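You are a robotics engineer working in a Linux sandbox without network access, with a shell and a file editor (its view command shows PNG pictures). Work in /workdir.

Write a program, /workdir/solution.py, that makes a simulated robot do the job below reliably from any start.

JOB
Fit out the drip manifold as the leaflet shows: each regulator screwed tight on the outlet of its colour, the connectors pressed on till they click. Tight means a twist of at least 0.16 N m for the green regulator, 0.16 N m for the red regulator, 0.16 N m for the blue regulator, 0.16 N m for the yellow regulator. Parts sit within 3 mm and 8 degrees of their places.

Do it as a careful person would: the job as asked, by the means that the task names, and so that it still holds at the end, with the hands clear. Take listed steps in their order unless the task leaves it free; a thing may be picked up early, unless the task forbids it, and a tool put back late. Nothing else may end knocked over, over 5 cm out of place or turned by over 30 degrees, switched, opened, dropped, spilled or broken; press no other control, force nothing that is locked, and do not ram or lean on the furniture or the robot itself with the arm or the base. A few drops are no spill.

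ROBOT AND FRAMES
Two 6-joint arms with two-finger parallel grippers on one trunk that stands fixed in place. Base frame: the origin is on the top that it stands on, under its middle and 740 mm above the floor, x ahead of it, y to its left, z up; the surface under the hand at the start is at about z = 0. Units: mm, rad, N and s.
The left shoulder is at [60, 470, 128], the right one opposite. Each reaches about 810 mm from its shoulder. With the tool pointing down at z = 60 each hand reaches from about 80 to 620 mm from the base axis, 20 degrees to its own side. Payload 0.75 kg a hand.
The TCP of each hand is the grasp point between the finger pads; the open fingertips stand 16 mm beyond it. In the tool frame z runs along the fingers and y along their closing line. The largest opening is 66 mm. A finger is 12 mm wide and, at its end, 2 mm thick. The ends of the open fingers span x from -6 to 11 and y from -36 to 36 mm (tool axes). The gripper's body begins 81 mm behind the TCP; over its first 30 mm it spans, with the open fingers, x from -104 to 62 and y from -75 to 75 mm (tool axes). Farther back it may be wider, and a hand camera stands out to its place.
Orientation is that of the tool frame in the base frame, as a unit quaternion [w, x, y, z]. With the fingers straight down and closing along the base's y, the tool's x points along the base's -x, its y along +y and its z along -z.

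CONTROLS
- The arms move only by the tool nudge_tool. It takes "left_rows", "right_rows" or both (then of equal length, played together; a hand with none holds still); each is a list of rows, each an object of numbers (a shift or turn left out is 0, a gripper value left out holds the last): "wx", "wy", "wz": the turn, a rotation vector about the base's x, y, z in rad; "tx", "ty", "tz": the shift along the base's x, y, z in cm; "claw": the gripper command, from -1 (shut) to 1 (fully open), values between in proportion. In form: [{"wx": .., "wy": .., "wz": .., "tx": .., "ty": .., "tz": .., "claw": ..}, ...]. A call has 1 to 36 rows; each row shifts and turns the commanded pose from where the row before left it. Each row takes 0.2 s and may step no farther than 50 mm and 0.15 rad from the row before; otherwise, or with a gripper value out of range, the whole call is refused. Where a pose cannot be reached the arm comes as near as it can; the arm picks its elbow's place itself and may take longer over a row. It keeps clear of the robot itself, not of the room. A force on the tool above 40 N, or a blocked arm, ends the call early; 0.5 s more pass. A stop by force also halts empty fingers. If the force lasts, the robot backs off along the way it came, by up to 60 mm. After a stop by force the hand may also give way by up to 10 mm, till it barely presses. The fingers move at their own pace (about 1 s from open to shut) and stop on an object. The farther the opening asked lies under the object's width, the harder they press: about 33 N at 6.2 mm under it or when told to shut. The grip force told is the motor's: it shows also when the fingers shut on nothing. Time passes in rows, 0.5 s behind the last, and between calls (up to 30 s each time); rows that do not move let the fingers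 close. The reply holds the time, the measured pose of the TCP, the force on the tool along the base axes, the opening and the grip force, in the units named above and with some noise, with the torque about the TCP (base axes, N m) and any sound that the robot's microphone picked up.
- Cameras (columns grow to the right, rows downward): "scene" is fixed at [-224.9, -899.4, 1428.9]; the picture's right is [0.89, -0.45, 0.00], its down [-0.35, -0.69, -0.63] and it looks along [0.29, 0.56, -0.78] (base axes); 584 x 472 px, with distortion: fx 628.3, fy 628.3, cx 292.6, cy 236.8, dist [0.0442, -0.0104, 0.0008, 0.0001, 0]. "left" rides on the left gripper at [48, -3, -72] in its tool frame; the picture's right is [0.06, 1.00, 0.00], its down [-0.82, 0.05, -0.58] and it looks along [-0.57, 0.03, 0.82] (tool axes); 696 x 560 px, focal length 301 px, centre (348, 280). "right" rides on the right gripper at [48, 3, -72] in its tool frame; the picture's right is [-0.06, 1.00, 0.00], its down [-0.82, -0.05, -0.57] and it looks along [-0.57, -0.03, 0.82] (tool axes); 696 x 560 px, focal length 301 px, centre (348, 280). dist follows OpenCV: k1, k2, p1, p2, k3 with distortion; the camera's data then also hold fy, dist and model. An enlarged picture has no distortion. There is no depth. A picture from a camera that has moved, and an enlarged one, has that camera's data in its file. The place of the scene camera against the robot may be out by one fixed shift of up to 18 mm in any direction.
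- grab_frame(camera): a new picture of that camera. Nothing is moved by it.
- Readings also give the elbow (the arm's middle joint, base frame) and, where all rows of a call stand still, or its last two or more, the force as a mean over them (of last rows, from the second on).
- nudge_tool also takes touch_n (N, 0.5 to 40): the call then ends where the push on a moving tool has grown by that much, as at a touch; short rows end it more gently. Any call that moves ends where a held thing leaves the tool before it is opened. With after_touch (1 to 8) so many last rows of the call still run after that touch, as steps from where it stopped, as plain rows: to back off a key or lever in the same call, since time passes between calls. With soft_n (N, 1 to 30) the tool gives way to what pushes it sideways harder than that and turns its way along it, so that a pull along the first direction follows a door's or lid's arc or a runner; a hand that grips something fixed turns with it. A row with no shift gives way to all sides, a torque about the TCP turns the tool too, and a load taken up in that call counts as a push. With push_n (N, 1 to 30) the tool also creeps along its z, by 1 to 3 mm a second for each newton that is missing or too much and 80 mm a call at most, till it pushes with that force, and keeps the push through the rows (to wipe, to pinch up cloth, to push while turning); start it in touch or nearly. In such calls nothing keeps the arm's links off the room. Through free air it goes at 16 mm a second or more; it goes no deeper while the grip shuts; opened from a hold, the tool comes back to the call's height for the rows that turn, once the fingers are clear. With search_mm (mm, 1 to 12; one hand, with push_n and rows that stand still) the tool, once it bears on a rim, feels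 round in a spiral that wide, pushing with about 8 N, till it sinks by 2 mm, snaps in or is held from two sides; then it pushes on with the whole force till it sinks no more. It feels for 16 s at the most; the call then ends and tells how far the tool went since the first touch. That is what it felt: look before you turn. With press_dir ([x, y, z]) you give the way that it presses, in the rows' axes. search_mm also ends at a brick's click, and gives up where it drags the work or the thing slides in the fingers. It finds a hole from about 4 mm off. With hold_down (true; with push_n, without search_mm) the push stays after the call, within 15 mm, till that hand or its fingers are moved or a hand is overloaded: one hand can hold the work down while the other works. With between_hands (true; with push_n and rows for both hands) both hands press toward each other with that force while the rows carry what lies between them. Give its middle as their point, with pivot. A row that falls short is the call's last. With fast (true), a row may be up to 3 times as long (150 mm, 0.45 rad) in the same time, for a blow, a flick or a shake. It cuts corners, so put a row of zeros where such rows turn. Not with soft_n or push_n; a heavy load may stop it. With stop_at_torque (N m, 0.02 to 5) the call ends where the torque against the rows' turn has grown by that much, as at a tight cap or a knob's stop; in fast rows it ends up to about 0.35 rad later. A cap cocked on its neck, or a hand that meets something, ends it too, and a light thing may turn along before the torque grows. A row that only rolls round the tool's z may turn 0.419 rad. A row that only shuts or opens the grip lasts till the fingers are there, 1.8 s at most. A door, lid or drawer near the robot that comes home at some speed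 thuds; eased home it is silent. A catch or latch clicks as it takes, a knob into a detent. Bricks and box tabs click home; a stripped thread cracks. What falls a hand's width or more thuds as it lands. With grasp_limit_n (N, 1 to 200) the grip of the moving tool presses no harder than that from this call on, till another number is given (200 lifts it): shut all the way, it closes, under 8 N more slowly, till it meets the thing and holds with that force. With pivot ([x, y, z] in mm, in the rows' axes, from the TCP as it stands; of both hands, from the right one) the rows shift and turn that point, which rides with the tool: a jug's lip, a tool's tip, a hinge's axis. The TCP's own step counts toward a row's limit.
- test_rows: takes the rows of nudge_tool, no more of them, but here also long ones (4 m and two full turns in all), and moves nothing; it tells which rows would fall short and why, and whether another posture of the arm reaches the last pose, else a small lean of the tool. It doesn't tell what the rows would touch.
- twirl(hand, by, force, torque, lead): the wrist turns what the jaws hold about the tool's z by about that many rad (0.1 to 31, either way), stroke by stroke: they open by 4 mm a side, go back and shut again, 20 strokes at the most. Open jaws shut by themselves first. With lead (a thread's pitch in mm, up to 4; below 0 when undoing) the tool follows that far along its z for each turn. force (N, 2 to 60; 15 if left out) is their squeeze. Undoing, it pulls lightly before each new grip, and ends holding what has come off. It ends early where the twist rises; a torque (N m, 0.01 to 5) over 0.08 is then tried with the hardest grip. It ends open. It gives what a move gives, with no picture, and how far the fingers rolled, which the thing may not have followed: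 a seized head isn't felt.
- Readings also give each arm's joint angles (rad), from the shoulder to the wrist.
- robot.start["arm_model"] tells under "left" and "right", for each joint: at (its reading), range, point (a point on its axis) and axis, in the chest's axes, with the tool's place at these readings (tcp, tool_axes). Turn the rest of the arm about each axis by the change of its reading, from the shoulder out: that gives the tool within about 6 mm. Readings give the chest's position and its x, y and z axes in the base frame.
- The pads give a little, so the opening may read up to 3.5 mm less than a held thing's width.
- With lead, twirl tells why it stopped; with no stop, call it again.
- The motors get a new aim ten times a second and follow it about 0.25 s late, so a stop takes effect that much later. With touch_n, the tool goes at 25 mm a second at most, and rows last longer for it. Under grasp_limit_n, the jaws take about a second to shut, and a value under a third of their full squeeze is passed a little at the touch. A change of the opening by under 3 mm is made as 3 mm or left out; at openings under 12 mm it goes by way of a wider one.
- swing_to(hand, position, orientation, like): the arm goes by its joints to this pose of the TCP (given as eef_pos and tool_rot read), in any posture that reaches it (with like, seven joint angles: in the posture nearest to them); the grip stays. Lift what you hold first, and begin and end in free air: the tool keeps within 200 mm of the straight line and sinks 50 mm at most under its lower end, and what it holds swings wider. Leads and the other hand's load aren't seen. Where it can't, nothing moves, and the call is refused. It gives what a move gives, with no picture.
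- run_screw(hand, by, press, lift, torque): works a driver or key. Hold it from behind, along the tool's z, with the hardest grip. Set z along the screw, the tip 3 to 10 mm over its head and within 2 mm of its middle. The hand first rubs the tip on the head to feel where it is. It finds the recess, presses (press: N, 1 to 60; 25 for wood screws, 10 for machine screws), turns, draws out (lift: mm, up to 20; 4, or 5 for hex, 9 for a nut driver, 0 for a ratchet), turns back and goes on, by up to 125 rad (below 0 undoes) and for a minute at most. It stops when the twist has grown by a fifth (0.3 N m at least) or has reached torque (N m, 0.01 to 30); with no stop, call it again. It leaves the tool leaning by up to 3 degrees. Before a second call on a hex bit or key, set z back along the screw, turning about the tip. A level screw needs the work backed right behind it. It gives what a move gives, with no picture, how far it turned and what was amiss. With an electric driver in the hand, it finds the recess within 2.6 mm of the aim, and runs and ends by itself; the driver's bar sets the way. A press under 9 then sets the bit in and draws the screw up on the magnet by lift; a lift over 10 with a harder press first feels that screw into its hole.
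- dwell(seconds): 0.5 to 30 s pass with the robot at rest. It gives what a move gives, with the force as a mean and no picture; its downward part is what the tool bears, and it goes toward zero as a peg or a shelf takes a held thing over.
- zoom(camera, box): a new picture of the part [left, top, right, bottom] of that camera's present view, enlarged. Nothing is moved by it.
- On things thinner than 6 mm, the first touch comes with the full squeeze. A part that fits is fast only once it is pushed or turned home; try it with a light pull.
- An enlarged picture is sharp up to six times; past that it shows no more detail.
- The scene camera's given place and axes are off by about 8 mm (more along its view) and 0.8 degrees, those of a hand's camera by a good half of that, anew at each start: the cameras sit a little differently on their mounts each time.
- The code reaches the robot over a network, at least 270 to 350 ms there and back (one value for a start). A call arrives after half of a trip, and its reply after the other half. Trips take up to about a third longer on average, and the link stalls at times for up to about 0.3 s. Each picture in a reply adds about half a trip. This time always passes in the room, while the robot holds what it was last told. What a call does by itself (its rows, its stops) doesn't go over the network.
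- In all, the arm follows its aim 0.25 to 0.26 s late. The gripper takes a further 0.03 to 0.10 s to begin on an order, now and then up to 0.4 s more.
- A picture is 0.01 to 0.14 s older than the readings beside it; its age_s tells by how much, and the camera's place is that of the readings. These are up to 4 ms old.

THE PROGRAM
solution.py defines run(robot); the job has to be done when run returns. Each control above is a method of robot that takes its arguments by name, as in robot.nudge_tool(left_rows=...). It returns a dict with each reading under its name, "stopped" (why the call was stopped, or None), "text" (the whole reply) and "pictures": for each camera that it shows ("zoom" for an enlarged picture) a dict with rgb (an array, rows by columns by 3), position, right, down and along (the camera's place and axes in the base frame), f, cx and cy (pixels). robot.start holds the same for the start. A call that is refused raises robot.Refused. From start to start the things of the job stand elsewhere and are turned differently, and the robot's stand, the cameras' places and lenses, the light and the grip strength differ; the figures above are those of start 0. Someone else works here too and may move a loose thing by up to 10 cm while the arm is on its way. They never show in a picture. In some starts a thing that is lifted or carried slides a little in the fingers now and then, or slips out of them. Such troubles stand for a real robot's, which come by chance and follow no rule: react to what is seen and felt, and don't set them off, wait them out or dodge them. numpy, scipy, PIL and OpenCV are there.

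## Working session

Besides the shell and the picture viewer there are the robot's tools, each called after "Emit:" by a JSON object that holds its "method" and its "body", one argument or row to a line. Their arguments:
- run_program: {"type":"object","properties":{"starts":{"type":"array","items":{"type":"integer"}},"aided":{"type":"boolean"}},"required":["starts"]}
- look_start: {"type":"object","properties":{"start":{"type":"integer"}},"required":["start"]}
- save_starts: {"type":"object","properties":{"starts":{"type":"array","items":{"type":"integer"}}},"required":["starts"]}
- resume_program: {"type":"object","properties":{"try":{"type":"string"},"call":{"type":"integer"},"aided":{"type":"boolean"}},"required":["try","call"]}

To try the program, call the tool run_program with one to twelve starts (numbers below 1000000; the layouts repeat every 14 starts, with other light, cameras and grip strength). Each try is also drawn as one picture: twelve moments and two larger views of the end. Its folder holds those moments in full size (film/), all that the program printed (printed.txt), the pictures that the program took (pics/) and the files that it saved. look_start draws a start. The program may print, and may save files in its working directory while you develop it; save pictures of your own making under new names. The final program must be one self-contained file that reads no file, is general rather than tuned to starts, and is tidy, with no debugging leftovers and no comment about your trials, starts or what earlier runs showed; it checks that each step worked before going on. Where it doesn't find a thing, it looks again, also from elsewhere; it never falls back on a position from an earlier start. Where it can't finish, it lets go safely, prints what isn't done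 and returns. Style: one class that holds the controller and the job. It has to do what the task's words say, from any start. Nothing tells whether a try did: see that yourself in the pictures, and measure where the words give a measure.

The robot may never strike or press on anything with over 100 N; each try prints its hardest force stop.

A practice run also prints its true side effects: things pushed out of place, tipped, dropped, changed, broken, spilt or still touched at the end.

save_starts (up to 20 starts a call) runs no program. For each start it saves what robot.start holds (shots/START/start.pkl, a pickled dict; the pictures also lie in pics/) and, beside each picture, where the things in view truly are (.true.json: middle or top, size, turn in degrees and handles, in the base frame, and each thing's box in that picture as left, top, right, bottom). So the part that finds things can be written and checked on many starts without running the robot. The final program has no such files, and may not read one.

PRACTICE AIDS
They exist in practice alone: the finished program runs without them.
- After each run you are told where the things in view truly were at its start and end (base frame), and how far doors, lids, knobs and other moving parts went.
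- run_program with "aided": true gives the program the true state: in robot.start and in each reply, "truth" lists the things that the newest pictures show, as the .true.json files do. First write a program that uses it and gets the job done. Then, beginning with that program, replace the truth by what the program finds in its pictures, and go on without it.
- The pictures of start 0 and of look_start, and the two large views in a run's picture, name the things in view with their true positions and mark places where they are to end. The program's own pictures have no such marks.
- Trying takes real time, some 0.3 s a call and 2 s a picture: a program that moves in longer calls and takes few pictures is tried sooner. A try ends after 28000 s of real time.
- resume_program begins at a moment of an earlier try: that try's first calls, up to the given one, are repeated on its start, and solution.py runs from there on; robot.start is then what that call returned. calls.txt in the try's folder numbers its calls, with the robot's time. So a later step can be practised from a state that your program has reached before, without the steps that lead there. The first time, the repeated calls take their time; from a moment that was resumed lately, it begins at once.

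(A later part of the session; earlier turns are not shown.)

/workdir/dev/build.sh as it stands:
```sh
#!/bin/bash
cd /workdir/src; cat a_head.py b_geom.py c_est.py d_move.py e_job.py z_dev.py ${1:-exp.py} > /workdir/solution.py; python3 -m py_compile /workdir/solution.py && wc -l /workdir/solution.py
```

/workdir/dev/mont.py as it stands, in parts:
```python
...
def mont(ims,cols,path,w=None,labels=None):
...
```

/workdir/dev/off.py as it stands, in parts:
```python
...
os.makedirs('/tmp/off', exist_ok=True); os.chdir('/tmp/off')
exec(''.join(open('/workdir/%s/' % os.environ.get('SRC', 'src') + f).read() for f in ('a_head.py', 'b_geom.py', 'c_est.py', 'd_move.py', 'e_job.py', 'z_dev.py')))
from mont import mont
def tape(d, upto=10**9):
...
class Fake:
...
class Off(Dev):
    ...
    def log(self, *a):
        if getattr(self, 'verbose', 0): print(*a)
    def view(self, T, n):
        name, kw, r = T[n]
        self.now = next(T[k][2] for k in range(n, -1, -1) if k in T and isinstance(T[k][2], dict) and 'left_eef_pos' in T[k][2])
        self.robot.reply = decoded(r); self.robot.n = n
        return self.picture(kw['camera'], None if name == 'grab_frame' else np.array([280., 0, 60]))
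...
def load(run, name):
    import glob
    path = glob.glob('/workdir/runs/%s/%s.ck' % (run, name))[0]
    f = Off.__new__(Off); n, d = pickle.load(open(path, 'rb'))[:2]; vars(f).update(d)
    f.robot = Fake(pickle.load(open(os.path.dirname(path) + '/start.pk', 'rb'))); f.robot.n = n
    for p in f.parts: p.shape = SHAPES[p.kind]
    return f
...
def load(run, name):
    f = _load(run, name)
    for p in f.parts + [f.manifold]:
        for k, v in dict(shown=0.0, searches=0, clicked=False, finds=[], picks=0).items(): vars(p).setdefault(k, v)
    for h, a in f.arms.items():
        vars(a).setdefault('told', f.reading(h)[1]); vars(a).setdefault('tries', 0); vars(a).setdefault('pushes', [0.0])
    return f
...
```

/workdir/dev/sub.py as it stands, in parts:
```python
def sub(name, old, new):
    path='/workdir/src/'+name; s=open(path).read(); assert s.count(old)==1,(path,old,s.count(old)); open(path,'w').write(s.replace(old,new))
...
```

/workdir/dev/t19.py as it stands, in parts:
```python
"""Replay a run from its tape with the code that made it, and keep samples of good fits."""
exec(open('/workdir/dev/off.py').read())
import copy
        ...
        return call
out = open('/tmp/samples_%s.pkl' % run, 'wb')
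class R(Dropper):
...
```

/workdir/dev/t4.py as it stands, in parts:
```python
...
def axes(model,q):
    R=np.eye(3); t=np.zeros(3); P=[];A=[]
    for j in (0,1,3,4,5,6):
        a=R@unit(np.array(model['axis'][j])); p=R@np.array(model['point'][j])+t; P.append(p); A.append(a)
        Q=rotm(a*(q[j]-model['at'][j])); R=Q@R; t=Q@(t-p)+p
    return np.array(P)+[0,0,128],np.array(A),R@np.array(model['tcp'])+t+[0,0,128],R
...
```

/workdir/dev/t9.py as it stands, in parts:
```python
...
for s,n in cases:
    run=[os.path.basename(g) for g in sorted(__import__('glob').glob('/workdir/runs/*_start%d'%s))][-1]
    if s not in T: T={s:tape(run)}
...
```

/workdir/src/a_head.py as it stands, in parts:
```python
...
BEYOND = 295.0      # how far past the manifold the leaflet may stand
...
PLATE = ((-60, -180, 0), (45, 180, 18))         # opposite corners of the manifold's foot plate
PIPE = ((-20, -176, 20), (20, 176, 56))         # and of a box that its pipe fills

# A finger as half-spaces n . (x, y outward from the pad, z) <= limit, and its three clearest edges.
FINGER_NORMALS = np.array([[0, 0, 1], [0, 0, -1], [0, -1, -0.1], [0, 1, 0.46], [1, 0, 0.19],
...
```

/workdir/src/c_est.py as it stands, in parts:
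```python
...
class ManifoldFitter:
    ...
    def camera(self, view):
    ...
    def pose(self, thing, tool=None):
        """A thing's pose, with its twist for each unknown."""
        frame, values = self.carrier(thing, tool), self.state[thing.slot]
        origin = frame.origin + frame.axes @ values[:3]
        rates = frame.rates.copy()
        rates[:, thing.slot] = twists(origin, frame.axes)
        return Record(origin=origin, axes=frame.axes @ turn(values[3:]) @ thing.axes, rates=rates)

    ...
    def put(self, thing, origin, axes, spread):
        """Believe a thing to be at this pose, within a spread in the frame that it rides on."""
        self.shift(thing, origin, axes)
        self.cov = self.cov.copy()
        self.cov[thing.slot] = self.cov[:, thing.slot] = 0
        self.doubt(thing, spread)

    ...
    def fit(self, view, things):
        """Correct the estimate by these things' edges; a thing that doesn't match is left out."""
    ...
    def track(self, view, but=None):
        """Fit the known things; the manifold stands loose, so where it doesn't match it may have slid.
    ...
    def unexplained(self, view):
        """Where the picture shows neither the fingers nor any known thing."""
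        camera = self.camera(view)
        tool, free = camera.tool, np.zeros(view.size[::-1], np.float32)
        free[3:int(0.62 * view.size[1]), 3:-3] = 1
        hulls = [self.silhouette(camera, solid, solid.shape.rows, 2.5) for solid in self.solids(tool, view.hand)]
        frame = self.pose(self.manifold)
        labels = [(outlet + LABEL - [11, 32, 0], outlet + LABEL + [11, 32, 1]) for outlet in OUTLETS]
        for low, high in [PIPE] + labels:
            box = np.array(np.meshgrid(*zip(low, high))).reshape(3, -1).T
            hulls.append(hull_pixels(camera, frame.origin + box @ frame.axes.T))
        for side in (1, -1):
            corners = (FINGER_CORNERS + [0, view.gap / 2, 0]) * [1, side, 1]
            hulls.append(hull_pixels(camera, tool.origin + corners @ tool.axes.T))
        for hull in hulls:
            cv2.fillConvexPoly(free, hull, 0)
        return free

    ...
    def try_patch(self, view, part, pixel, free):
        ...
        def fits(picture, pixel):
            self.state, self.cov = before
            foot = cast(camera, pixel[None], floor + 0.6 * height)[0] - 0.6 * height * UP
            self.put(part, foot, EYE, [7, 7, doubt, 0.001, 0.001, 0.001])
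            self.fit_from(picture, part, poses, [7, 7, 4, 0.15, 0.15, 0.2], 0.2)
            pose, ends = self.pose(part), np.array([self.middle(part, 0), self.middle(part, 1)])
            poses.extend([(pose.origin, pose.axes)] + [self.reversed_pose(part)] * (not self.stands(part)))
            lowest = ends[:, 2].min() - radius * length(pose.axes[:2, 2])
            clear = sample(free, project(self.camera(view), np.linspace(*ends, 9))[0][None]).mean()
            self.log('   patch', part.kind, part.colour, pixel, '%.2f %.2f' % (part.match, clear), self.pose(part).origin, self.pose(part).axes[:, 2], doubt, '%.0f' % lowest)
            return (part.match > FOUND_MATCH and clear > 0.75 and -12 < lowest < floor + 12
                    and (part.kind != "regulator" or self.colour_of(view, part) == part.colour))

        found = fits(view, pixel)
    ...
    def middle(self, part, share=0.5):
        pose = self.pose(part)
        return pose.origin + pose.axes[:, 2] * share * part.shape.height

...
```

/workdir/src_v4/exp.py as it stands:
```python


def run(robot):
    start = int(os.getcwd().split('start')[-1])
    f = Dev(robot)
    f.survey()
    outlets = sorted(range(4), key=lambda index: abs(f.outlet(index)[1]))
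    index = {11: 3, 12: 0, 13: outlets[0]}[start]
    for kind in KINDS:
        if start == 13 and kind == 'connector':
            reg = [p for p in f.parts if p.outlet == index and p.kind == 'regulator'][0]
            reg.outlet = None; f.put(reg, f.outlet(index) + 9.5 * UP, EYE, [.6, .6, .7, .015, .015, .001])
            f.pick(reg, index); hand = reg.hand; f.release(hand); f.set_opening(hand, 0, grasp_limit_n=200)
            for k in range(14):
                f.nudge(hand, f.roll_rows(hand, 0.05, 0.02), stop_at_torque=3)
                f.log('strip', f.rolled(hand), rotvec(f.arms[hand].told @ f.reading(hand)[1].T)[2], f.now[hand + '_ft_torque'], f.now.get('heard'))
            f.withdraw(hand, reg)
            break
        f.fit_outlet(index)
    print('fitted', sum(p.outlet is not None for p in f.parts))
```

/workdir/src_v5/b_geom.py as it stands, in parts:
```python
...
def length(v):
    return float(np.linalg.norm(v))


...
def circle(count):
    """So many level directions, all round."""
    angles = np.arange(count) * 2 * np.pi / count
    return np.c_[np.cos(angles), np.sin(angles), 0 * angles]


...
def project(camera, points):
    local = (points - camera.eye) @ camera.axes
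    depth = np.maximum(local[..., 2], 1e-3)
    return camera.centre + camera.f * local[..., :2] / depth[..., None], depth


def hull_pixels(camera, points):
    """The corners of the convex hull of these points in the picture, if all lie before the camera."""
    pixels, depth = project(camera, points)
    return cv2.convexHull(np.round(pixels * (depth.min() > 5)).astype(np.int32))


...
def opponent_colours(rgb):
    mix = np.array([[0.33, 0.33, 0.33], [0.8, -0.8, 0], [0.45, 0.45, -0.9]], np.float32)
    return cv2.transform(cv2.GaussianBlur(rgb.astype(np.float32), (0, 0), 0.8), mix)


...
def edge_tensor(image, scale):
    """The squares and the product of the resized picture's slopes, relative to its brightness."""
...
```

```bash
cd /workdir; tail -n 3 /tmp/a.txt; tail -n 3 /tmp/b.txt; cat > dev/t20.py <<'E'
exec(open('/workdir/dev/off.py').read())
import collections
def v_old(image, scale):
    xx, xy, yy = edge_tensor(image, scale)
    maps = np.stack([np.sqrt(np.clip(c * c * xx + 2 * c * s * xy + s * s * yy, 0, 0.005)) for c, s, _ in circle(16)[:8].tolist()])
    return maps - maps.mean(0)
def mk(cap, soft=False):
    def v(image, scale):
        xx, xy, yy = edge_tensor(image, scale)
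        w = cap / (xx + yy + cap) if soft else cap / np.maximum(xx + yy, cap)
        maps = np.stack([np.sqrt(np.maximum(w * (c * c * xx + 2 * c * s * xy + s * s * yy), 0)) for c, s, _ in circle(16)[:8].tolist()])
        return maps - maps.mean(0)
    return v
variants = dict(old=v_old, c5=mk(0.005), c20=mk(0.02), s10=mk(0.01, True))
rng = np.random.default_rng(0); stats = collections.defaultdict(lambda: collections.Counter()); fh = open('/tmp/samples_%s.pkl' % sys.argv[1], 'rb'); k = 0; t0 = time.time()
while time.time() - t0 < 520:
    try: n, d, view, i, png = pickle.load(fh)
    except EOFError: break
    k += 1
    if k % int(sys.argv[2]): continue
    f = Off.__new__(Off); vars(f).update(d); f.robot = Fake(None); part = f.parts[i]
    view.rgb = cv2.imdecode(png, 1); view.image = opponent_colours(view.rgb)
    good = f.pose(part); mid = f.middle(part); px = project(f.camera(view), mid)[0]; per = view.f / project(f.camera(view), mid)[1]
    before = f.state, f.cov, part.axes
    where = 'held' if part.hand else 'outlet' if mid[2] > 65 else 'table%d' % round(1 / view.scale)
    sd = 2.5 if where in ('held', 'outlet') else 6
    offs = rng.normal(0, sd, (2, 3)) * [1, 1, where in ('held', 'outlet')]
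    for name, fn in variants.items():
        view.maps = fn(view.image, view.scale)
        for off in offs:
            f.state, f.cov, part.axes = before
            f.put(part, good.origin + off, good.axes, [sd, sd, sd if off[2] else 0.1, .01, .01, .001]); f.fit(view, [part])
            ok = part.match > 0.5 and length(project(f.camera(view), f.middle(part))[0] - px) / per < 1.0
            stats[part.kind, where][name] += ok
    stats[part.kind, where]['n'] += 2
for key in sorted(stats): print(key, dict(stats[key]))
print(sum(stats.values(), collections.Counter()), k)
E
(python3 dev/t20.py 014_start24 1 > /tmp/a.txt 2>&1 & python3 dev/t20.py 014_start27 1 > /tmp/b.txt 2>&1; wait); cat /tmp/a.txt /tmp/b.txt | sed 's/np.int64//g'
```

```text
Not done: the yellow outlet, from its connector on: the part for it isn't to be found.
014_start24 1452 1453
    assert T[self.n][0] == name, (self.n, name, T[self.n][0])
           ^^^^^^^^^^^^^^^^^^^^
AssertionError: (596, 'nudge_tool', 'zoom')
('collar', 'held') {'old': (20), 'c5': (20), 'c20': (20), 's10': (20), 'n': 20}
('collar', 'outlet') {'old': (8), 'c5': (8), 'c20': (8), 's10': (8), 'n': 8}
('collar', 'table1') {'old': (14), 'c5': (14), 'c20': (14), 's10': (14), 'n': 14}
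('collar', 'table2') {'old': (12), 'c5': (12), 'c20': (12), 's10': (12), 'n': 12}
('collar', 'table3') {'old': (7), 'c5': (7), 'c20': (7), 's10': (7), 'n': 8}
('connector', 'held') {'old': (32), 'c5': (33), 'c20': (33), 's10': (33), 'n': 34}
('connector', 'outlet') {'old': (8), 'c5': (8), 'c20': (8), 's10': (8), 'n': 8}
('connector', 'table1') {'old': (19), 'c5': (17), 'c20': (17), 's10': (16), 'n': 20}
('connector', 'table2') {'old': (22), 'c5': (22), 'c20': (22), 's10': (22), 'n': 24}
('connector', 'table3') {'old': (10), 'c5': (10), 'c20': (10), 's10': (10), 'n': 10}
('regulator', 'held') {'old': (35), 'c5': (36), 'c20': (36), 's10': (36), 'n': 42}
('regulator', 'outlet') {'old': (60), 'c5': (60), 'c20': (59), 's10': (60), 'n': 64}
('regulator', 'table1') {'old': (13), 'c5': (14), 'c20': (14), 's10': (14), 'n': 14}
('regulator', 'table2') {'old': (36), 'c5': (36), 'c20': (35), 's10': (35), 'n': 36}
('regulator', 'table3') {'old': (12), 'c5': (12), 'c20': (12), 's10': (12), 'n': 12}
('strainer', 'held') {'old': (16), 'c5': (16), 'c20': (16), 's10': (16), 'n': 16}
('strainer', 'outlet') {'old': (6), 'c5': (7), 'c20': (7), 's10': (7), 'n': 8}
('strainer', 'table1') {'old': (7), 'c5': (7), 'c20': (7), 's10': (7), 'n': 8}
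('strainer', 'table2') {'old': (12), 'c5': (12), 'c20': (12), 's10': (12), 'n': 12}
('strainer', 'table3') {'old': (6), 'c5': (5), 'c20': (5), 's10': (5), 'n': 6}
Counter({'n': 376, 'c5': (356), 'old': (355), 'c20': (354), 's10': (354)}) 188
('collar', 'held') {'old': (20), 'c5': (20), 'c20': (20), 's10': (20), 'n': 20}
('collar', 'outlet') {'old': (6), 'c5': (6), 'c20': (6), 's10': (6), 'n': 6}
('collar', 'table1') {'old': (23), 'c5': (23), 'c20': (23), 's10': (23), 'n': 24}
('collar', 'table2') {'old': (12), 'c5': (14), 'c20': (14), 's10': (14), 'n': 14}
('collar', 'table3') {'old': (10), 'c5': (10), 'c20': (10), 's10': (9), 'n': 12}
('connector', 'table1') {'old': (12), 'c5': (11), 'c20': (11), 's10': (11), 'n': 12}
('connector', 'table3') {'old': (8), 'c5': (8), 'c20': (8), 's10': (8), 'n': 8}
('regulator', 'table1') {'old': (12), 'c5': (12), 'c20': (12), 's10': (12), 'n': 12}
('regulator', 'table3') {'old': (8), 'c5': (8), 'c20': (8), 's10': (8), 'n': 8}
('strainer', 'held') {'old': (23), 'c5': (23), 'c20': (23), 's10': (23), 'n': 24}
('strainer', 'outlet') {'old': (7), 'c5': (8), 'c20': (8), 's10': (8), 'n': 8}
('strainer', 'table1') {'old': (8), 'c5': (8), 'c20': (8), 's10': (8), 'n': 8}
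('strainer', 'table2') {'old': (31), 'c5': (29), 'c20': (25), 's10': (26), 'n': 32}
('strainer', 'table3') {'old': (11), 'c5': (11), 'c20': (11), 's10': (10), 'n': 12}
Counter({'n': 200, 'old': (191), 'c5': (191), 'c20': (187), 's10': (186)}) 100
```

```bash
cd /workdir; cp src/b_geom.py /tmp/b_geom_old.py; PYTHONPATH=dev python3 - <<'E'
from sub import *
sub('b_geom.py', '''    maps = np.stack([np.sqrt(np.clip(c * c * xx + 2 * c * s * xy + s * s * yy, 0, 0.005))
                     for c, s, _ in circle(16)[:8].tolist()])
''', '''    weight = 0.005 / np.maximum(xx + yy, 0.005)
    maps = np.stack([np.sqrt(weight * abs(c * c * xx + 2 * c * s * xy + s * s * yy))
                     for c, s, _ in circle(16)[:8].tolist()])
''')
E
(timeout 560 python3 dev/t18.py 015_start{15,17,18,19} 013_start{14,16,20,23} > /tmp/a.txt 2>&1 &  timeout 560 python3 dev/t18.py 015_start{21,22,24,25} 014_start{26,27,28,30} > /tmp/b.txt 2>&1; wait); cat /tmp/a.txt /tmp/b.txt
```

```text
015_start15 cpu 37
015_start17 cpu 45
015_start18 cpu 61
015_start19 cpu 60
013_start14 cpu 49
013_start16 cpu 40
013_start20 cpu 36
013_start23 cpu 46
   ODD strainer white True [ 564.79 -228.47    7.09] [ 0.99 -0.02  0.14]
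   ODD collar red True [ 448.34 -240.56   10.  ] [-0.97  0.09  0.21]
015_start21 cpu 50
015_start22 cpu 79
015_start24 cpu 50
015_start25 cpu 41
014_start26 cpu 48
   ODD strainer white True [ 571.34 -223.88   -4.14] [-0.48 -0.7   0.54]
014_start27 cpu 47
014_start28 cpu 42
014_start30 cpu 26
```

```bash
cd /workdir; PYTHONPATH=dev python3 - <<'E'
from sub import *
sub('c_est.py', '''-12 < lowest < floor + 12
''', '''-12 < lowest < floor + 12
                    and ends[:, 0].mean() < self.pose(self.manifold).origin[0] + BEYOND - 25
''')
E
sed -i "s#sorted(__import__('glob').glob('/workdir/runs/\*_start%d'%s))#sorted(__import__('glob').glob('/workdir/runs/%s*_start%d'%(os.environ.get('B',''),s)))#" dev/t9.py
B=014 timeout 550 python3 dev/t9.py 24:1185 24:1191 24:1197 26:79 26:323 26:334 28:1086 25:1541 2>&1 | awk '$0 ~ /time/ || $8+0>0.5' | cut -c1-150 | tail -60; dev/build.sh exp.py
```

```text
24 1185    patch connector dark [325. 225.] 0.52 0.67 [ 300.76 -141.04   11.48] [-0.  0.  1.] 3.0 11
24 1185    patch connector dark [389. 283.] 0.88 1.00 [403.16 -71.93  20.43] [-0.66 -0.75 -0.07] 3.0 2
24 1185    patch connector dark [364.54 275.14] 0.88 1.00 [403.16 -71.93  20.43] [-0.66 -0.75 -0.07] 3.0 2
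24 1185 time 7.3
24 1189    patch connector dark [328. 202.] 0.76 0.67 [ 324.43 -145.16   27.45] [-0.88  0.19  0.44] 4.0 14
24 1189    patch connector dark [393. 267.] 0.89 1.00 [402.96 -71.53  20.09] [-0.65 -0.75 -0.08] 3.0 1
24 1189    patch connector dark [368.48 259.22] 0.81 1.00 [403.7  -71.34  18.89] [-0.65 -0.76 -0.09] 3.0 -1
24 1189    patch connector dark [346. 116.] 0.54 0.31 [ 219.88 -105.18   19.08] [ 0.01 -0.95  0.32] 4.0 5
24 1189 time 6.3
24 1197    patch connector dark [119. 193.] 0.75 1.00 [ 427.97 -332.67    9.  ] [ 0. -0.  1.] 0.1 9
24 1197    patch connector dark [100.97 189.46] 0.75 1.00 [ 427.8  -333.21    9.  ] [ 0. -0.  1.] 0.1 9
24 1197    patch connector dark [367. 109.] 0.82 1.00 [400.05 -71.89  22.47] [-0.66 -0.75 -0.04] 0.1 5
24 1197    patch connector dark [359.14  96.63] 0.84 1.00 [400.06 -71.91  22.09] [-0.66 -0.75 -0.05] 0.1 4
24 1197    patch connector dark [292.  53.] 0.80 0.67 [ 302.51 -142.45   39.13] [ 0.75 -0.14 -0.65] 0.1 -9
24 1197    patch connector dark [288.  30.] 0.83 0.67 [ 302.05 -142.81   37.49] [ 0.75 -0.14 -0.64] 3.0 -10
24 1197    patch connector dark [  7. 192.] 0.00 0.67 [ 422.85 -418.46    9.  ] [0. 0. 1.] 3.0 9
24 1197 time 4.0
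26 78    patch regulator green [567. 209.] 0.87 1.00 [354.87 297.7    8.55] [ 0. -0.  1.] 3.0 9
26 78    patch regulator green [572.33 194.32] 0.87 1.00 [353.69 297.64   8.65] [ 0. -0.  1.] 3.0 9
26 78    patch regulator red [624. 113.] 0.88 1.00 [284.25 296.94  10.  ] [ 0. -0.  1.] 3.0 10
26 78    patch regulator yellow [624. 113.] 0.88 1.00 [284.25 296.94  10.  ] [ 0. -0.  1.] 3.0 10
26 78    patch regulator yellow [621.49  97.06] 0.89 1.00 [283.46 296.51  10.05] [ 0. -0.  1.] 3.0 10
26 78    patch strainer white [468. 178.] 0.81 1.00 [353.75 221.78   9.  ] [-0.  0.  1.] 0.1 9
26 78    patch strainer white [475.02 180.46] 0.80 1.00 [353.85 222.14   9.  ] [-0.  0.  1.] 0.1 9
26 78    patch strainer white [450. 242.] 0.65 1.00 [432.04 231.13  -4.41] [-0.42 -0.32  0.85] 0.1 -9
26 78    patch strainer white [452.58 241.87] 0.65 1.00 [432.04 231.13  -4.41] [-0.42 -0.32  0.85] 0.1 -9
26 78    patch strainer white [287.  91.] 0.60 1.00 [293.44  54.96  17.97] [-0.08  0.22  0.97] 4.0 16
26 78    patch strainer white [286.87  84.41] 0.60 1.00 [293.44  54.96  17.97] [-0.08  0.22  0.97] 4.0 16
26 78    patch regulator blue [540. 236.] 0.52 0.22 [437.52 320.33  11.35] [-0.55 -0.71  0.44] 3.0 -5
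26 78 time 3.3
26 322    patch strainer white [261. 164.] 0.68 1.00 [159.13  20.05   2.23] [ 0.91 -0.39  0.13] 3.0 -6
26 322    patch strainer white [243. 172.] 0.62 1.00 [158.82  21.99   5.35] [ 0.92 -0.38  0.13] 3.0 -3
26 322    patch strainer white [248.82 167.52] 0.66 1.00 [159.59  20.98   2.07] [ 0.91 -0.39  0.13] 3.0 -6
26 322    patch regulator red [547. 232.] 0.88 0.56 [222.51 294.72   8.69] [ 0. -0.  1.] 3.0 9
26 322    patch strainer white [292. 243.] 0.60 1.00 [252.08  52.03  13.44] [-0.49  0.12  0.86] 4.0 9
26 322    patch strainer white [291.58 244.54] 0.60 1.00 [252.08  52.03  13.44] [-0.49  0.12  0.86] 4.0 9
26 322    patch connector dark [ 35. 231.] 0.59 0.00 [ 280.61 -179.08   16.42] [-0.45  0.2   0.87] 4.0 9
26 322    patch connector dark [122. 228.] 0.52 0.18 [ 223.35 -120.29   36.45] [-0.02  1.   -0.04] 4.0 19
26 322 time 7.5
26 333    patch strainer white [349. 149.] 0.73 1.00 [158.43  22.81   7.08] [ 0.87 -0.29  0.39] 3.0 -0
26 333    patch strainer white [366.17 149.11] 0.79 1.00 [185.95  13.28  25.7 ] [-0.81  0.28 -0.51] 3.0 2
26 333 time 1.8
28 1084    patch connector dark [321. 105.] 0.67 0.71 [ 325.92 -135.96   57.66] [-0.69 -0.08 -0.72] 4.0 7
28 1084    patch connector dark [290. 318.] 0.52 0.98 [ 540.19 -199.78   22.36] [1.   0.06 0.04] 3.0 8
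28 1084    patch connector dark [ 62. 258.] 0.57 0.00 [ 467.52 -482.      4.07] [-0.42  0.8   0.43] 3.0 -9
28 1084    patch connector dark [108. 250.] 0.56 0.81 [ 440.27 -430.03   34.04] [-0.36  0.93 -0.04] 3.0 17
28 1084    patch connector dark [ 89.12 255.97] 0.56 0.81 [ 440.27 -430.03   34.04] [-0.36  0.93 -0.04] 3.0 17
28 1084    patch connector dark [304.  17.] 0.70 0.00 [ 259.53 -144.26   46.35] [-0.03  0.99 -0.11] 4.0 26
28 1084 time 6.3
25 1540    patch connector dark [248.  27.] 0.67 1.00 [67.83  6.41  7.88] [0.01 1.   0.03] 0.1 -7
25 1540    patch connector dark [252.2   21.87] 0.67 1.00 [67.83  6.41  7.88] [0.01 1.   0.03] 0.1 -7
25 1540    patch connector dark [ 41. 133.] 0.82 1.00 [ 178.93 -138.36   26.76] [-0.95  0.06 -0.29] 0.1 -4
25 1540    patch connector dark [ 49.92 128.94] 0.84 1.00 [ 179.38 -140.73   23.92] [-0.95  0.04 -0.3 ] 0.1 -7
25 1540    patch connector dark [674. 167.] 0.53 1.00 [135.43 406.01  31.48] [ 0.36  0.8  -0.48] 0.1 -9
25 1540    patch connector dark [690.37 160.35] 0.60 1.00 [137.11 406.89  32.31] [ 0.25  0.78 -0.58] 0.1 -12
25 1540 time 5.2
1904 /workdir/solution.py
```

View /workdir/pics/a.png

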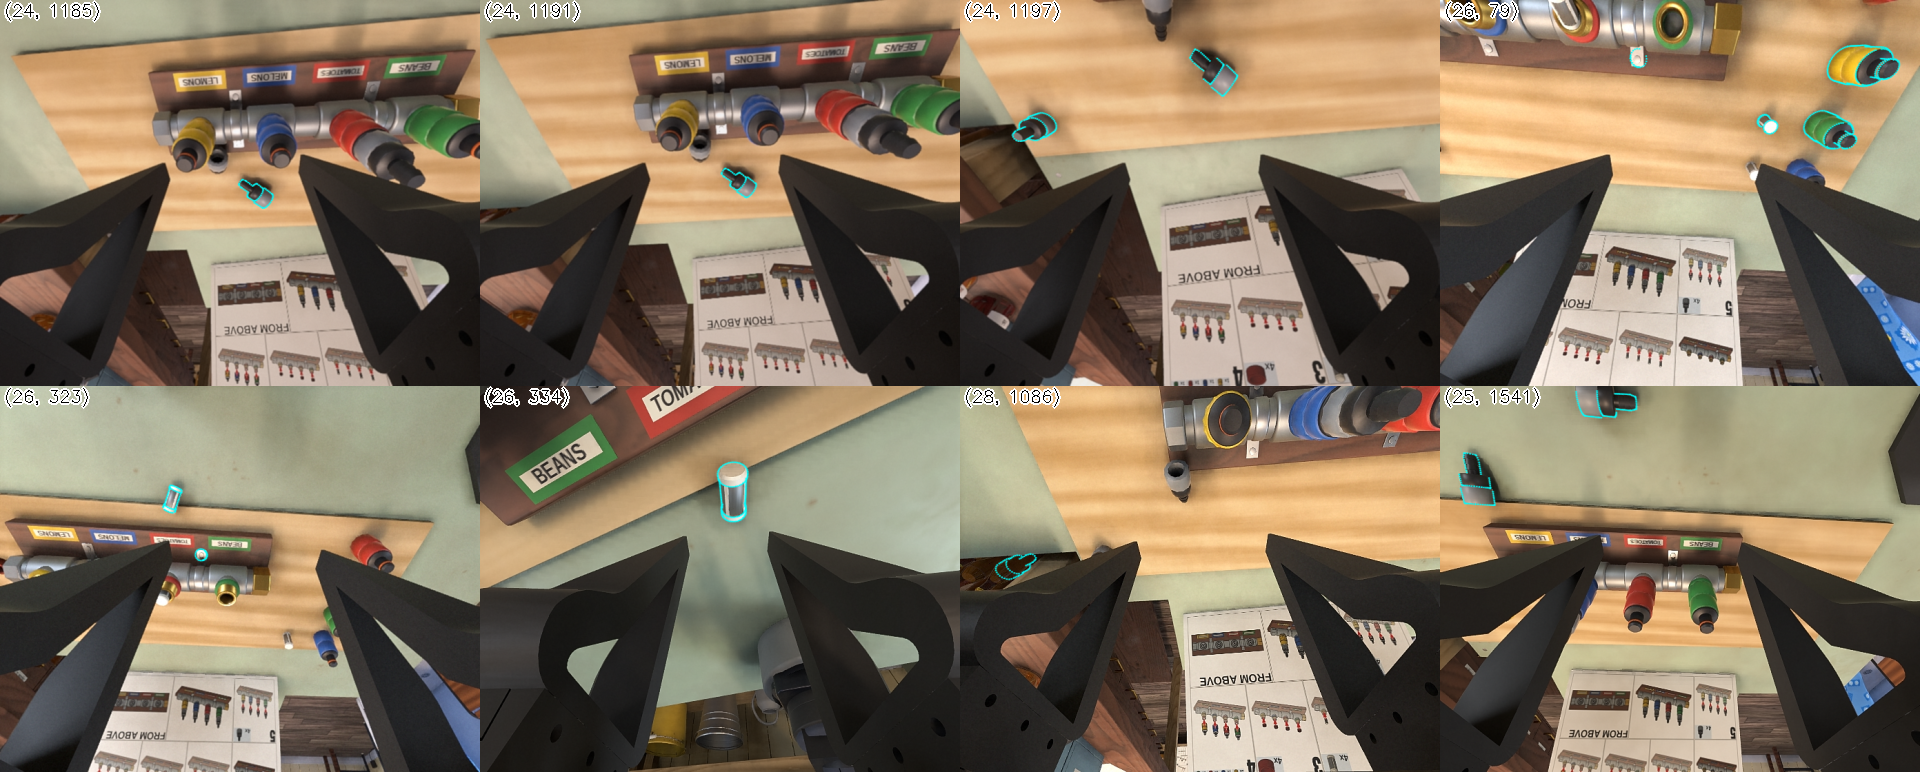

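```bash
cd /workdir; python3 - <<'E'
import re,glob
for r in sorted(glob.glob('runs/01[234]_*')):
    L=[l for l in open(r+'/log.txt') if 'patch' in l or 'searched' in l]
    for a,b in zip(L,L[1:]):
        if 'searched True' in b and 'patch' in a:
            m=re.findall(r'\[([^\]]*)\]',b); ax=list(map(float,m[2].split()))
            c=[l for l in L[:L.index(b)] if 'patch' in l and re.findall(r'\[([^\]]*)\]',l)[2]==m[1]]
            if ax[2]<0.9 and c: print(r[5:], c[-1].split()[3:4], c[-1].split(']')[2].split()[:2], m[1], end=' | ')
E
python3 - <<'E'
exec(open('/workdir/dev/off.py').read())
f=before('014_start26',79); T=tape('014_start26',80); v=f.view(T,71); f.track(v); cam=f.camera(v); M=f.pose(f.manifold)
im=v.rgb.copy()
for y in (80,-80):
    box=np.array(np.meshgrid([-42,42],[y-9,y+9],[18,24])).reshape(3,-1).T
    cv2.polylines(im,[hull_pixels(cam,M.origin+box@M.axes.T)],True,(0,255,255))
mont([im[60:300,:420]],1,'/workdir/pics/a.png',1200,['clamps'])
E
```

```text
013_start14 ['strainer'] ['0.52', '1.00'] 136.73  46.46   7.85 | 013_start14 ['regulator'] ['0.65', '1.00'] 139.98   4.34  20.27 | 013_start14 ['regulator'] ['0.75', '1.00'] 152.66 309.18  18.97 | 014_start24 ['regulator'] ['0.64', '1.00'] 153.35 164.99  20.13 | 014_start25 ['strainer'] ['0.54', '0.89'] 234.9  253.57  16.79 | 014_start25 ['strainer'] ['0.62', '1.00'] 354.8   83.7   17.96 | 014_start25 ['collar'] ['0.96', '1.00'] 168.74  14.57  12.35 | 014_start25 ['collar'] ['0.91', '1.00'] 130.9  120.25  12.15 | 014_start25 ['connector'] ['0.65', '1.00']  277.68 -212.87   26.06 | 014_start25 ['connector'] ['0.65', '1.00'] 68.13  7.3  13.38 | 014_start26 ['strainer'] ['0.54', '1.00'] 158.88  23.13   6.61 | 014_start26 ['strainer'] ['0.53', '1.00'] 158.76  23.29   7.82 | 014_start26 ['strainer'] ['0.62',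 '1.00'] 188.01  15.53  14.98 | 014_start26 ['strainer'] ['0.63', '1.00'] 187.9   15.54  15.53 | 014_start26 ['strainer'] ['0.57', '1.00'] 158.63  23.82   8.17 | 014_start26 ['strainer'] ['0.64', '1.00'] 187.97  15.65  15.47 | 014_start26 ['strainer'] ['0.63', '1.00'] 187.88  15.67  15.   | 014_start26 ['strainer'] ['0.53', '1.00'] 158.35  24.46   9.12 | 014_start26 ['strainer'] ['0.63', '1.00'] 187.91  15.91  15.53 | 014_start26 ['strainer'] ['0.54', '1.00'] 158.75  24.15   8.13 | 014_start26 ['strainer'] ['0.61', '1.00'] 187.93  15.96  15.53 | 014_start26 ['strainer'] ['0.62', '1.00'] 188.09  16.36  15.13 | 014_start26 ['strainer'] ['0.61', '1.00'] 187.71  16.26  15.94 | 014_start26 ['strainer'] ['0.61', '1.00'] 187.85  16.39  15.81 | 014_start26 ['strainer'] ['0.61', '1.00'] 155.24  19.44  17.04 | 014_start26 ['strainer'] ['0.61', '1.00'] 155.25  19.65  16.76 | 014_start26 ['strainer'] ['0.61', '1.00'] 187.97  16.87  15.16 | 014_start26 ['strainer'] ['0.53', '1.00'] 158.04  26.05   9.93 | 014_start26 ['strainer'] ['0.62', '1.00'] 187.96  17.38  14.9  | 014_start26 ['strainer'] ['0.54', '1.00'] 158.81  25.44   7.88 | 014_start26 ['strainer'] ['0.63', '1.00'] 187.51  16.87  16.27 | 014_start26 ['strainer'] ['0.50', '1.00'] 157.92  26.31  11.01 | 014_start26 ['strainer'] ['0.60', '1.00'] 187.84  17.28  14.87 | 014_start26 ['strainer'] ['0.51', '1.00'] 158.53  25.77   8.73 | 014_start26 ['strainer'] ['0.54', '1.00'] 159.19  25.65   6.87 | 014_start26 ['strainer'] ['0.63', '1.00'] 187.48  16.82  16.9  | 014_start26 ['strainer'] ['0.56', '1.00'] 158.48  26.08   9.01 | 014_start26 ['strainer'] ['0.54', '1.00'] 159.2   25.27   6.35 | 014_start26 ['connector'] ['0.60', '1.00'] 116.46 -43.98  14.87 | 014_start26 ['connector'] ['0.68', '1.00'] 123.38 227.66  14.52 | 014_start27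 ['strainer'] ['0.68', '1.00'] 383.69 157.51  18.1  | 014_start27 ['strainer'] ['0.72', '1.00'] 145.42 199.07   8.57 | 014_start27 ['regulator'] ['0.61', '1.00'] 244.56 277.01  28.11 | 014_start27 ['regulator'] ['0.52', '1.00'] 138.42  84.99  18.09 | 014_start27 ['connector'] ['0.70', '0.89']  377.32 -148.36   24.65 | 014_start28 ['connector'] ['0.52', '1.00'] 136.09  78.35  15.49 | 
```

View /workdir/pics/a.png

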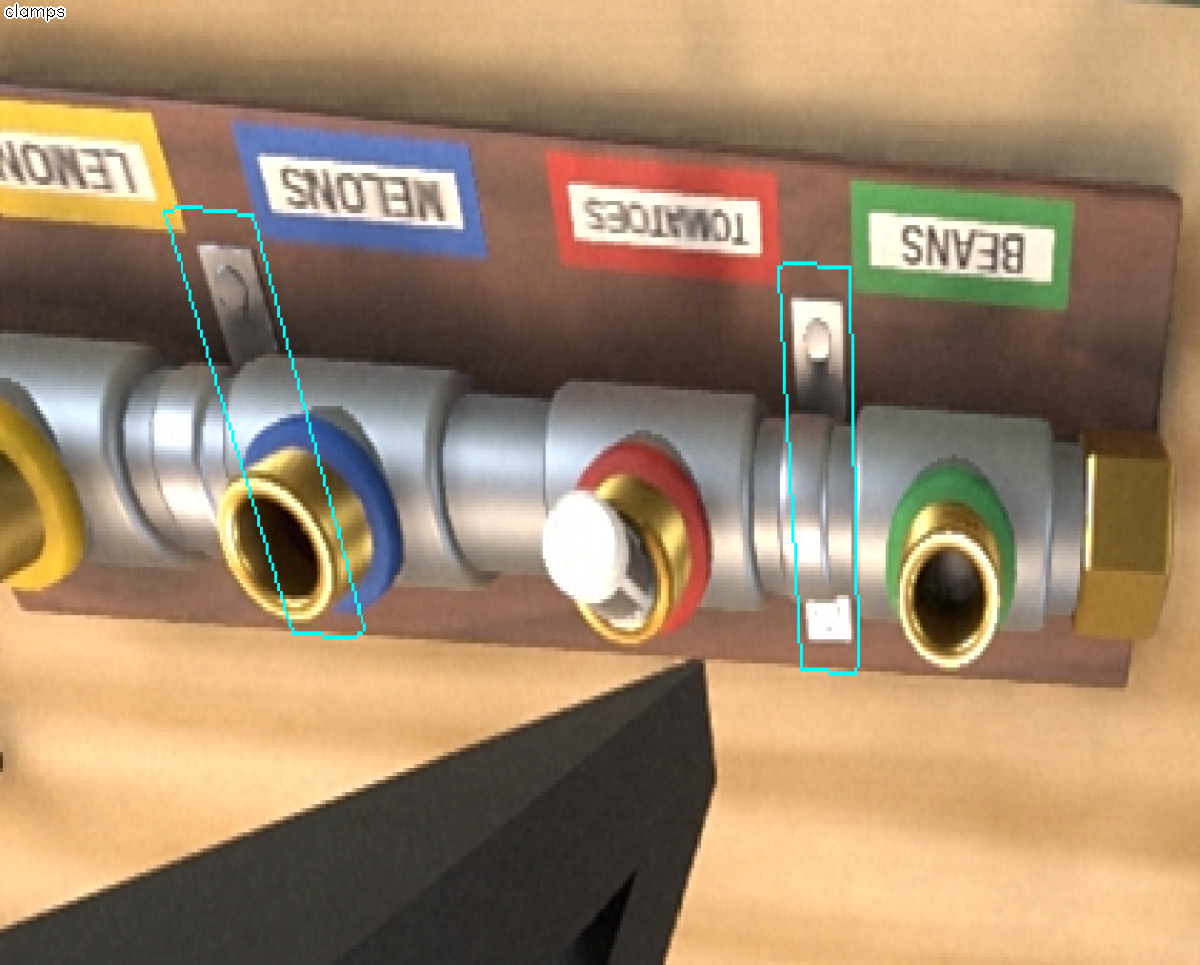

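```bash
cd /workdir; PYTHONPATH=dev python3 - <<'E'
from sub import *
sub('a_head.py', '''# and of a box that its pipe fills
''', '''# and of a box that its pipe fills
CLAMPS = [((-40, y - 8, 18), (40, y + 8, 24)) for y in (80, -80)]
''')
sub('c_est.py', "for low, high in [PIPE] + labels:", "for low, high in [PIPE] + CLAMPS + labels:")
sub('c_est.py', "clear > 0.75", "clear > 0.6")
E
dev/build.sh exp.py; rm -rf src_v6; cp -r src src_v6; rm -rf runs/00[1-9]_* runs/010_*
```

```text
1905 /workdir/solution.py
```

Emit:
{"method": "run_program", "body": {
  "starts": [31,32,33,34,35,36]
}}

```text
start 31: the program ran to its end; ended at 2712 s after 1585 calls; force stops 0; side effects: none; picture: runs/016_start31/film.png
truly, at the start (base frame, mm): gauze strainer middle [230.0, 265.0, 25.0], turned -90.0 degrees; sealing collar middle [230.0, -220.0, 15.0], turned -90.0 degrees; gauze strainer middle [300.0, 265.0, 25.0], turned -90.0 degrees; sealing collar middle [300.0, -220.0, 15.0], turned -90.0 degrees; gauze strainer middle [370.0, 265.0, 25.0], turned -90.0 degrees; sealing collar middle [370.0, -220.0, 15.0], turned -90.0 degrees; gauze strainer middle [440.0, 265.0, 25.0], turned -90.0 degrees; sealing collar middle [440.0, -220.0, 15.0], turned -90.0 degrees; green regulator middle [370.0, 340.0, 44.0], turned -90.0 degrees; red regulator middle [230.0, 340.0, 44.0], turned -90.0 degrees; yellow regulator middle [300.0, 340.0, 44.0], turned -90.0 degrees; hose connector middle [230.0, -285.0, 38.0], turned -90.0 degrees; hose connector middle [300.0, -285.0, 38.0], turned -90.0 degrees; hose connector middle [370.0, -285.0, 38.0], turned -90.0 degrees; hose connector middle [440.0, -285.0, 38.0], turned -90.0 degrees; drip manifold middle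 [273.0, 20.0, 50.0], turned -90.0 degrees
truly, at the end (base frame, mm): green regulator middle [280.0, 142.0, 113.0], turned 94.0 degrees; red regulator middle [280.0, 62.0, 113.0], turned -15.0 degrees; blue regulator middle [280.0, -18.0, 113.0], turned 79.0 degrees; yellow regulator middle [281.0, -98.0, 113.0], turned -110.0 degrees; hose connector middle [280.0, 62.0, 157.0], turned -90.0 degrees; hose connector middle [281.0, -18.0, 157.0], turned -92.0 degrees; hose connector middle [281.0, -98.0, 157.0], turned -90.0 degrees; hose connector middle [280.0, 142.0, 157.0], turned -103.0 degrees; jar of marmalade middle [610.0, -450.0, 170.0], turned 170.0 degrees; drip manifold middle [273.0, 22.0, 50.0], turned -90.0 degrees; manifold board middle [340.0, 50.0, 5.0], turned -90.0 degrees
fitted 16

start 32: the program ran to its end; ended at 2752 s after 1960 calls; force stops 0; side effects: dm valve1 on the floor; picture: runs/016_start32/film.png
truly, at the start (base frame, mm): gauze strainer middle [230.0, 215.0, 25.0], turned -90.0 degrees; sealing collar middle [230.0, -270.0, 15.0], turned -90.0 degrees; gauze strainer middle [300.0, 215.0, 25.0], turned -90.0 degrees; sealing collar middle [300.0, -270.0, 15.0], turned -90.0 degrees; gauze strainer middle [370.0, 215.0, 25.0], turned -90.0 degrees; sealing collar middle [370.0, -270.0, 15.0], turned -90.0 degrees; gauze strainer middle [440.0, 215.0, 25.0], turned -90.0 degrees; sealing collar middle [440.0, -270.0, 15.0], turned -90.0 degrees; green regulator middle [370.0, 290.0, 44.0], turned -90.0 degrees; red regulator middle [230.0, 290.0, 44.0], turned -90.0 degrees; blue regulator middle [440.0, 290.0, 44.0], turned -90.0 degrees; yellow regulator middle [300.0, 290.0, 44.0], turned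 -90.0 degrees; hose connector middle [230.0, -335.0, 38.0], turned -90.0 degrees; hose connector middle [300.0, -335.0, 38.0], turned -90.0 degrees; hose connector middle [370.0, -335.0, 38.0], turned -90.0 degrees; hose connector middle [440.0, -335.0, 38.0], turned -90.0 degrees
truly, at the end (base frame, mm): gauze strainer middle [281.0, 12.0, 85.0], turned -132.0 degrees; sealing collar middle [280.0, 11.0, 97.0], turned -23.0 degrees; gauze strainer middle [139.0, -276.0, 8.0], turned 178.0 degrees; sealing collar middle [281.0, -149.0, 97.0], turned -154.0 degrees; gauze strainer middle [281.0, -149.0, 85.0], turned -47.0 degrees; sealing collar middle [440.0, -270.0, 15.0], turned -90.0 degrees; green regulator middle [370.0, 290.0, 44.0], turned -90.0 degrees; blue regulator middle [281.0, -69.0, 113.0], turned 36.0 degrees; yellow regulator middle [50.0, 44.0, 18.0], turned -134.0 degrees; hose connector middle [230.0, -335.0, 38.0], turned -90.0 degrees; hose connector middle [281.0, -69.0, 157.0], turned -90.0 degrees; hose connector middle [370.0, -335.0, 38.0], turned -90.0 degrees; hose connector middle [440.0, -335.0, 38.0], turned -90.0 degrees; drip manifold middle [273.0, -29.0, 50.0], turned -90.0 degrees; jar of marmalade middle [610.0, -500.0, 170.0], turned 170.0 degrees; manifold board middle [340.0, 0.0, 5.0], turned -90.0 degrees
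Not done: the green outlet, from its strainer on: the strainer doesn't get down to the table.
Not done: clearing the right hand: the strainer doesn't get down to the table.
Not done: the red outlet, from its regulator on: the part for it isn't to be found.
Not done: the yellow outlet, from its regulator on: the part for it isn't to be found.
fitted 8

start 33: the program ran to its end; ended at 2781 s after 1905 calls; force stops 0; side effects: none; picture: runs/016_start33/film.png
truly, at the start (base frame, mm): gauze strainer middle [230.0, 265.0, 25.0], turned -90.0 degrees; sealing collar middle [230.0, -220.0, 15.0], turned -90.0 degrees; gauze strainer middle [300.0, 265.0, 25.0], turned -90.0 degrees; sealing collar middle [300.0, -220.0, 15.0], turned -90.0 degrees; gauze strainer middle [370.0, 265.0, 25.0], turned -90.0 degrees; sealing collar middle [370.0, -220.0, 15.0], turned -90.0 degrees; gauze strainer middle [440.0, 265.0, 25.0], turned -90.0 degrees; sealing collar middle [440.0, -220.0, 15.0], turned -90.0 degrees; green regulator middle [370.0, 340.0, 44.0], turned -90.0 degrees; red regulator middle [230.0, 340.0, 44.0], turned -90.0 degrees; blue regulator middle [440.0, 340.0, 44.0], turned -90.0 degrees; yellow regulator middle [300.0, 340.0, 44.0], turned -90.0 degrees; hose connector middle [230.0, -285.0, 38.0], turned -90.0 degrees; hose connector middle [300.0, -285.0, 38.0], turned -90.0 degrees; hose connector middle [370.0, -285.0, 38.0], turned -90.0 degrees; hose connector middle [440.0, -285.0, 38.0], turned -90.0 degrees
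truly, at the end (base frame, mm): gauze strainer middle [142.0, 306.0, 8.0], turned -175.0 degrees; sealing collar middle [440.0, -220.0, 15.0], turned -90.0 degrees; green regulator middle [370.0, 340.0, 44.0], turned -90.0 degrees; red regulator middle [281.0, 61.0, 113.0], turned 36.0 degrees; blue regulator middle [281.0, -19.0, 113.0], turned 70.0 degrees; yellow regulator middle [281.0, -99.0, 113.0], turned 37.0 degrees; hose connector middle [281.0, 61.0, 157.0], turned -92.0 degrees; hose connector middle [281.0, -19.0, 157.0], turned -90.0 degrees; hose connector middle [281.0, -99.0, 157.0], turned -92.0 degrees; hose connector middle [440.0, -285.0, 38.0], turned -90.0 degrees; jar of marmalade middle [610.0, -450.0, 170.0], turned 170.0 degrees; drip manifold middle [274.0, 21.0, 50.0], turned -90.0 degrees; manifold board middle [340.0, 50.0, 5.0], turned -90.0 degrees
Not done: the green outlet, from its strainer on: the strainer doesn't get down to the table.
Not done: clearing the left hand: the strainer doesn't get down to the table.
fitted 12

start 34: the program ran to its end; ended at 3227 s after 2351 calls; force stops 1, the hardest at 40 N; side effects: none; picture: runs/016_start34/film.png
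truly, at the start (base frame, mm): gauze strainer middle [230.0, 265.0, 25.0], turned -90.0 degrees; sealing collar middle [230.0, -220.0, 15.0], turned -90.0 degrees; gauze strainer middle [300.0, 265.0, 25.0], turned -90.0 degrees; sealing collar middle [300.0, -220.0, 15.0], turned -90.0 degrees; gauze strainer middle [370.0, 265.0, 25.0], turned -90.0 degrees; sealing collar middle [370.0, -220.0, 15.0], turned -90.0 degrees; gauze strainer middle [440.0, 265.0, 25.0], turned -90.0 degrees; sealing collar middle [440.0, -220.0, 15.0], turned -90.0 degrees; green regulator middle [370.0, 340.0, 44.0], turned -90.0 degrees; red regulator middle [230.0, 340.0, 44.0], turned -90.0 degrees; blue regulator middle [440.0, 340.0, 44.0], turned -90.0 degrees; yellow regulator middle [300.0, 340.0, 44.0], turned -90.0 degrees; hose connector middle [230.0, -285.0, 38.0], turned -90.0 degrees; hose connector middle [300.0, -285.0, 38.0], turned -90.0 degrees; hose connector middle [370.0, -285.0, 38.0], turned -90.0 degrees; drip manifold middle [273.0, 20.0, 50.0], turned -90.0 degrees
truly, at the end (base frame, mm): gauze strainer middle [276.0, -14.0, 98.0], turned -138.0 degrees; gauze strainer middle [63.0, 322.0, 8.0], turned -120.0 degrees; sealing collar middle [370.0, -220.0, 15.0], turned -90.0 degrees; sealing collar middle [440.0, -220.0, 15.0], turned -90.0 degrees; green regulator middle [370.0, 340.0, 44.0], turned -90.0 degrees; red regulator middle [281.0, 61.0, 113.0], turned 78.0 degrees; blue regulator middle [440.0, 340.0, 44.0], turned -90.0 degrees; yellow regulator middle [281.0, -99.0, 113.0], turned 80.0 degrees; hose connector middle [281.0, -99.0, 157.0], turned -90.0 degrees; hose connector middle [281.0, 61.0, 157.0], turned 44.0 degrees; hose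 connector middle [370.0, -285.0, 38.0], turned -90.0 degrees; hose connector middle [440.0, -285.0, 38.0], turned -90.0 degrees; jar of marmalade middle [610.0, -450.0, 170.0], turned 170.0 degrees; drip manifold middle [273.0, 21.0, 50.0], turned -90.0 degrees; manifold board middle [340.0, 50.0, 5.0], turned -90.0 degrees
Not done: the blue outlet, from its strainer on: the strainer doesn't get down to the table.
Not done: clearing the left hand: the strainer doesn't get down to the table.
Not done: the green outlet, from its strainer on: the fingers don't get down to the strainer.
fitted 8

start 35: the program ran to its end; ended at 2686 s after 1638 calls; force stops 1, the hardest at 59 N; side effects: none; picture: runs/016_start35/film.png
truly, at the start (base frame, mm): gauze strainer middle [230.0, 215.0, 25.0], turned -90.0 degrees; sealing collar middle [230.0, -270.0, 15.0], turned -90.0 degrees; gauze strainer middle [300.0, 215.0, 25.0], turned -90.0 degrees; sealing collar middle [300.0, -270.0, 15.0], turned -90.0 degrees; gauze strainer middle [370.0, 215.0, 25.0], turned -90.0 degrees; sealing collar middle [370.0, -270.0, 15.0], turned -90.0 degrees; gauze strainer middle [440.0, 215.0, 25.0], turned -90.0 degrees; sealing collar middle [440.0, -270.0, 15.0], turned -90.0 degrees; green regulator middle [370.0, 290.0, 44.0], turned -90.0 degrees; red regulator middle [230.0, 290.0, 44.0], turned -90.0 degrees; blue regulator middle [440.0, 290.0, 44.0], turned -90.0 degrees; yellow regulator middle [300.0, 290.0, 44.0], turned -90.0 degrees; hose connector middle [230.0, -335.0, 38.0], turned -90.0 degrees; hose connector middle [300.0, -335.0, 38.0], turned -90.0 degrees; hose connector middle [370.0, -335.0, 38.0], turned -90.0 degrees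; hose connector middle [440.0, -335.0, 38.0], turned -90.0 degrees
truly, at the end (base frame, mm): sealing collar middle [281.0, -69.0, 97.0], turned -150.0 degrees; gauze strainer middle [281.0, -69.0, 85.0], turned 125.0 degrees; green regulator middle [280.0, 91.0, 113.0], turned 67.0 degrees; red regulator middle [280.0, 11.0, 113.0], turned -34.0 degrees; blue regulator middle [235.0, -101.0, 45.0], turned -174.0 degrees; yellow regulator middle [281.0, -149.0, 113.0], turned -144.0 degrees; hose connector middle [280.0, 91.0, 157.0], turned 155.0 degrees; hose connector middle [280.0, 11.0, 157.0], turned 67.0 degrees; hose connector middle [281.0, -149.0, 157.0], turned -91.0 degrees; hose connector middle [440.0, -335.0, 38.0], turned -90.0 degrees; drip manifold middle [273.0, -29.0, 50.0], turned -90.0 degrees; jar of marmalade middle [610.0, -500.0, 170.0], turned 170.0 degrees; manifold board middle [340.0, 0.0, 5.0], turned -90.0 degrees
Not done: the blue outlet, from its regulator on: the part for it isn't to be found.
fitted 14

start 36: the program ran to its end; ended at 2601 s after 1560 calls; force stops 0; side effects: none; picture: runs/016_start36/film.png
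truly, at the start (base frame, mm): gauze strainer middle [230.0, 215.0, 25.0], turned -90.0 degrees; sealing collar middle [230.0, -270.0, 15.0], turned -90.0 degrees; gauze strainer middle [300.0, 215.0, 25.0], turned -90.0 degrees; sealing collar middle [300.0, -270.0, 15.0], turned -90.0 degrees; gauze strainer middle [370.0, 215.0, 25.0], turned -90.0 degrees; sealing collar middle [370.0, -270.0, 15.0], turned -90.0 degrees; gauze strainer middle [440.0, 215.0, 25.0], turned -90.0 degrees; sealing collar middle [440.0, -270.0, 15.0], turned -90.0 degrees; green regulator middle [370.0, 290.0, 44.0], turned -90.0 degrees; red regulator middle [230.0, 290.0, 44.0], turned -90.0 degrees; yellow regulator middle [300.0, 290.0, 44.0], turned -90.0 degrees; hose connector middle [230.0, -335.0, 38.0], turned -90.0 degrees; hose connector middle [300.0, -335.0, 38.0], turned -90.0 degrees; hose connector middle [370.0, -335.0, 38.0], turned -90.0 degrees; hose connector middle [440.0, -335.0, 38.0], turned -90.0 degrees; drip manifold middle [273.0, -30.0, 50.0], turned -90.0 degrees
truly, at the end (base frame, mm): green regulator middle [281.0, 91.0, 113.0], turned 60.0 degrees; red regulator middle [281.0, 11.0, 113.0], turned 79.0 degrees; blue regulator middle [281.0, -69.0, 113.0], turned 61.0 degrees; yellow regulator middle [282.0, -149.0, 113.0], turned 35.0 degrees; hose connector middle [282.0, -69.0, 157.0], turned -90.0 degrees; hose connector middle [281.0, 11.0, 157.0], turned -91.0 degrees; hose connector middle [281.0, 91.0, 157.0], turned 128.0 degrees; hose connector middle [282.0, -149.0, 157.0], turned 77.0 degrees; drip manifold middle [274.0, -29.0, 50.0], turned -90.0 degrees; jar of marmalade middle [610.0, -500.0, 170.0], turned 170.0 degrees
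fitted 16
```

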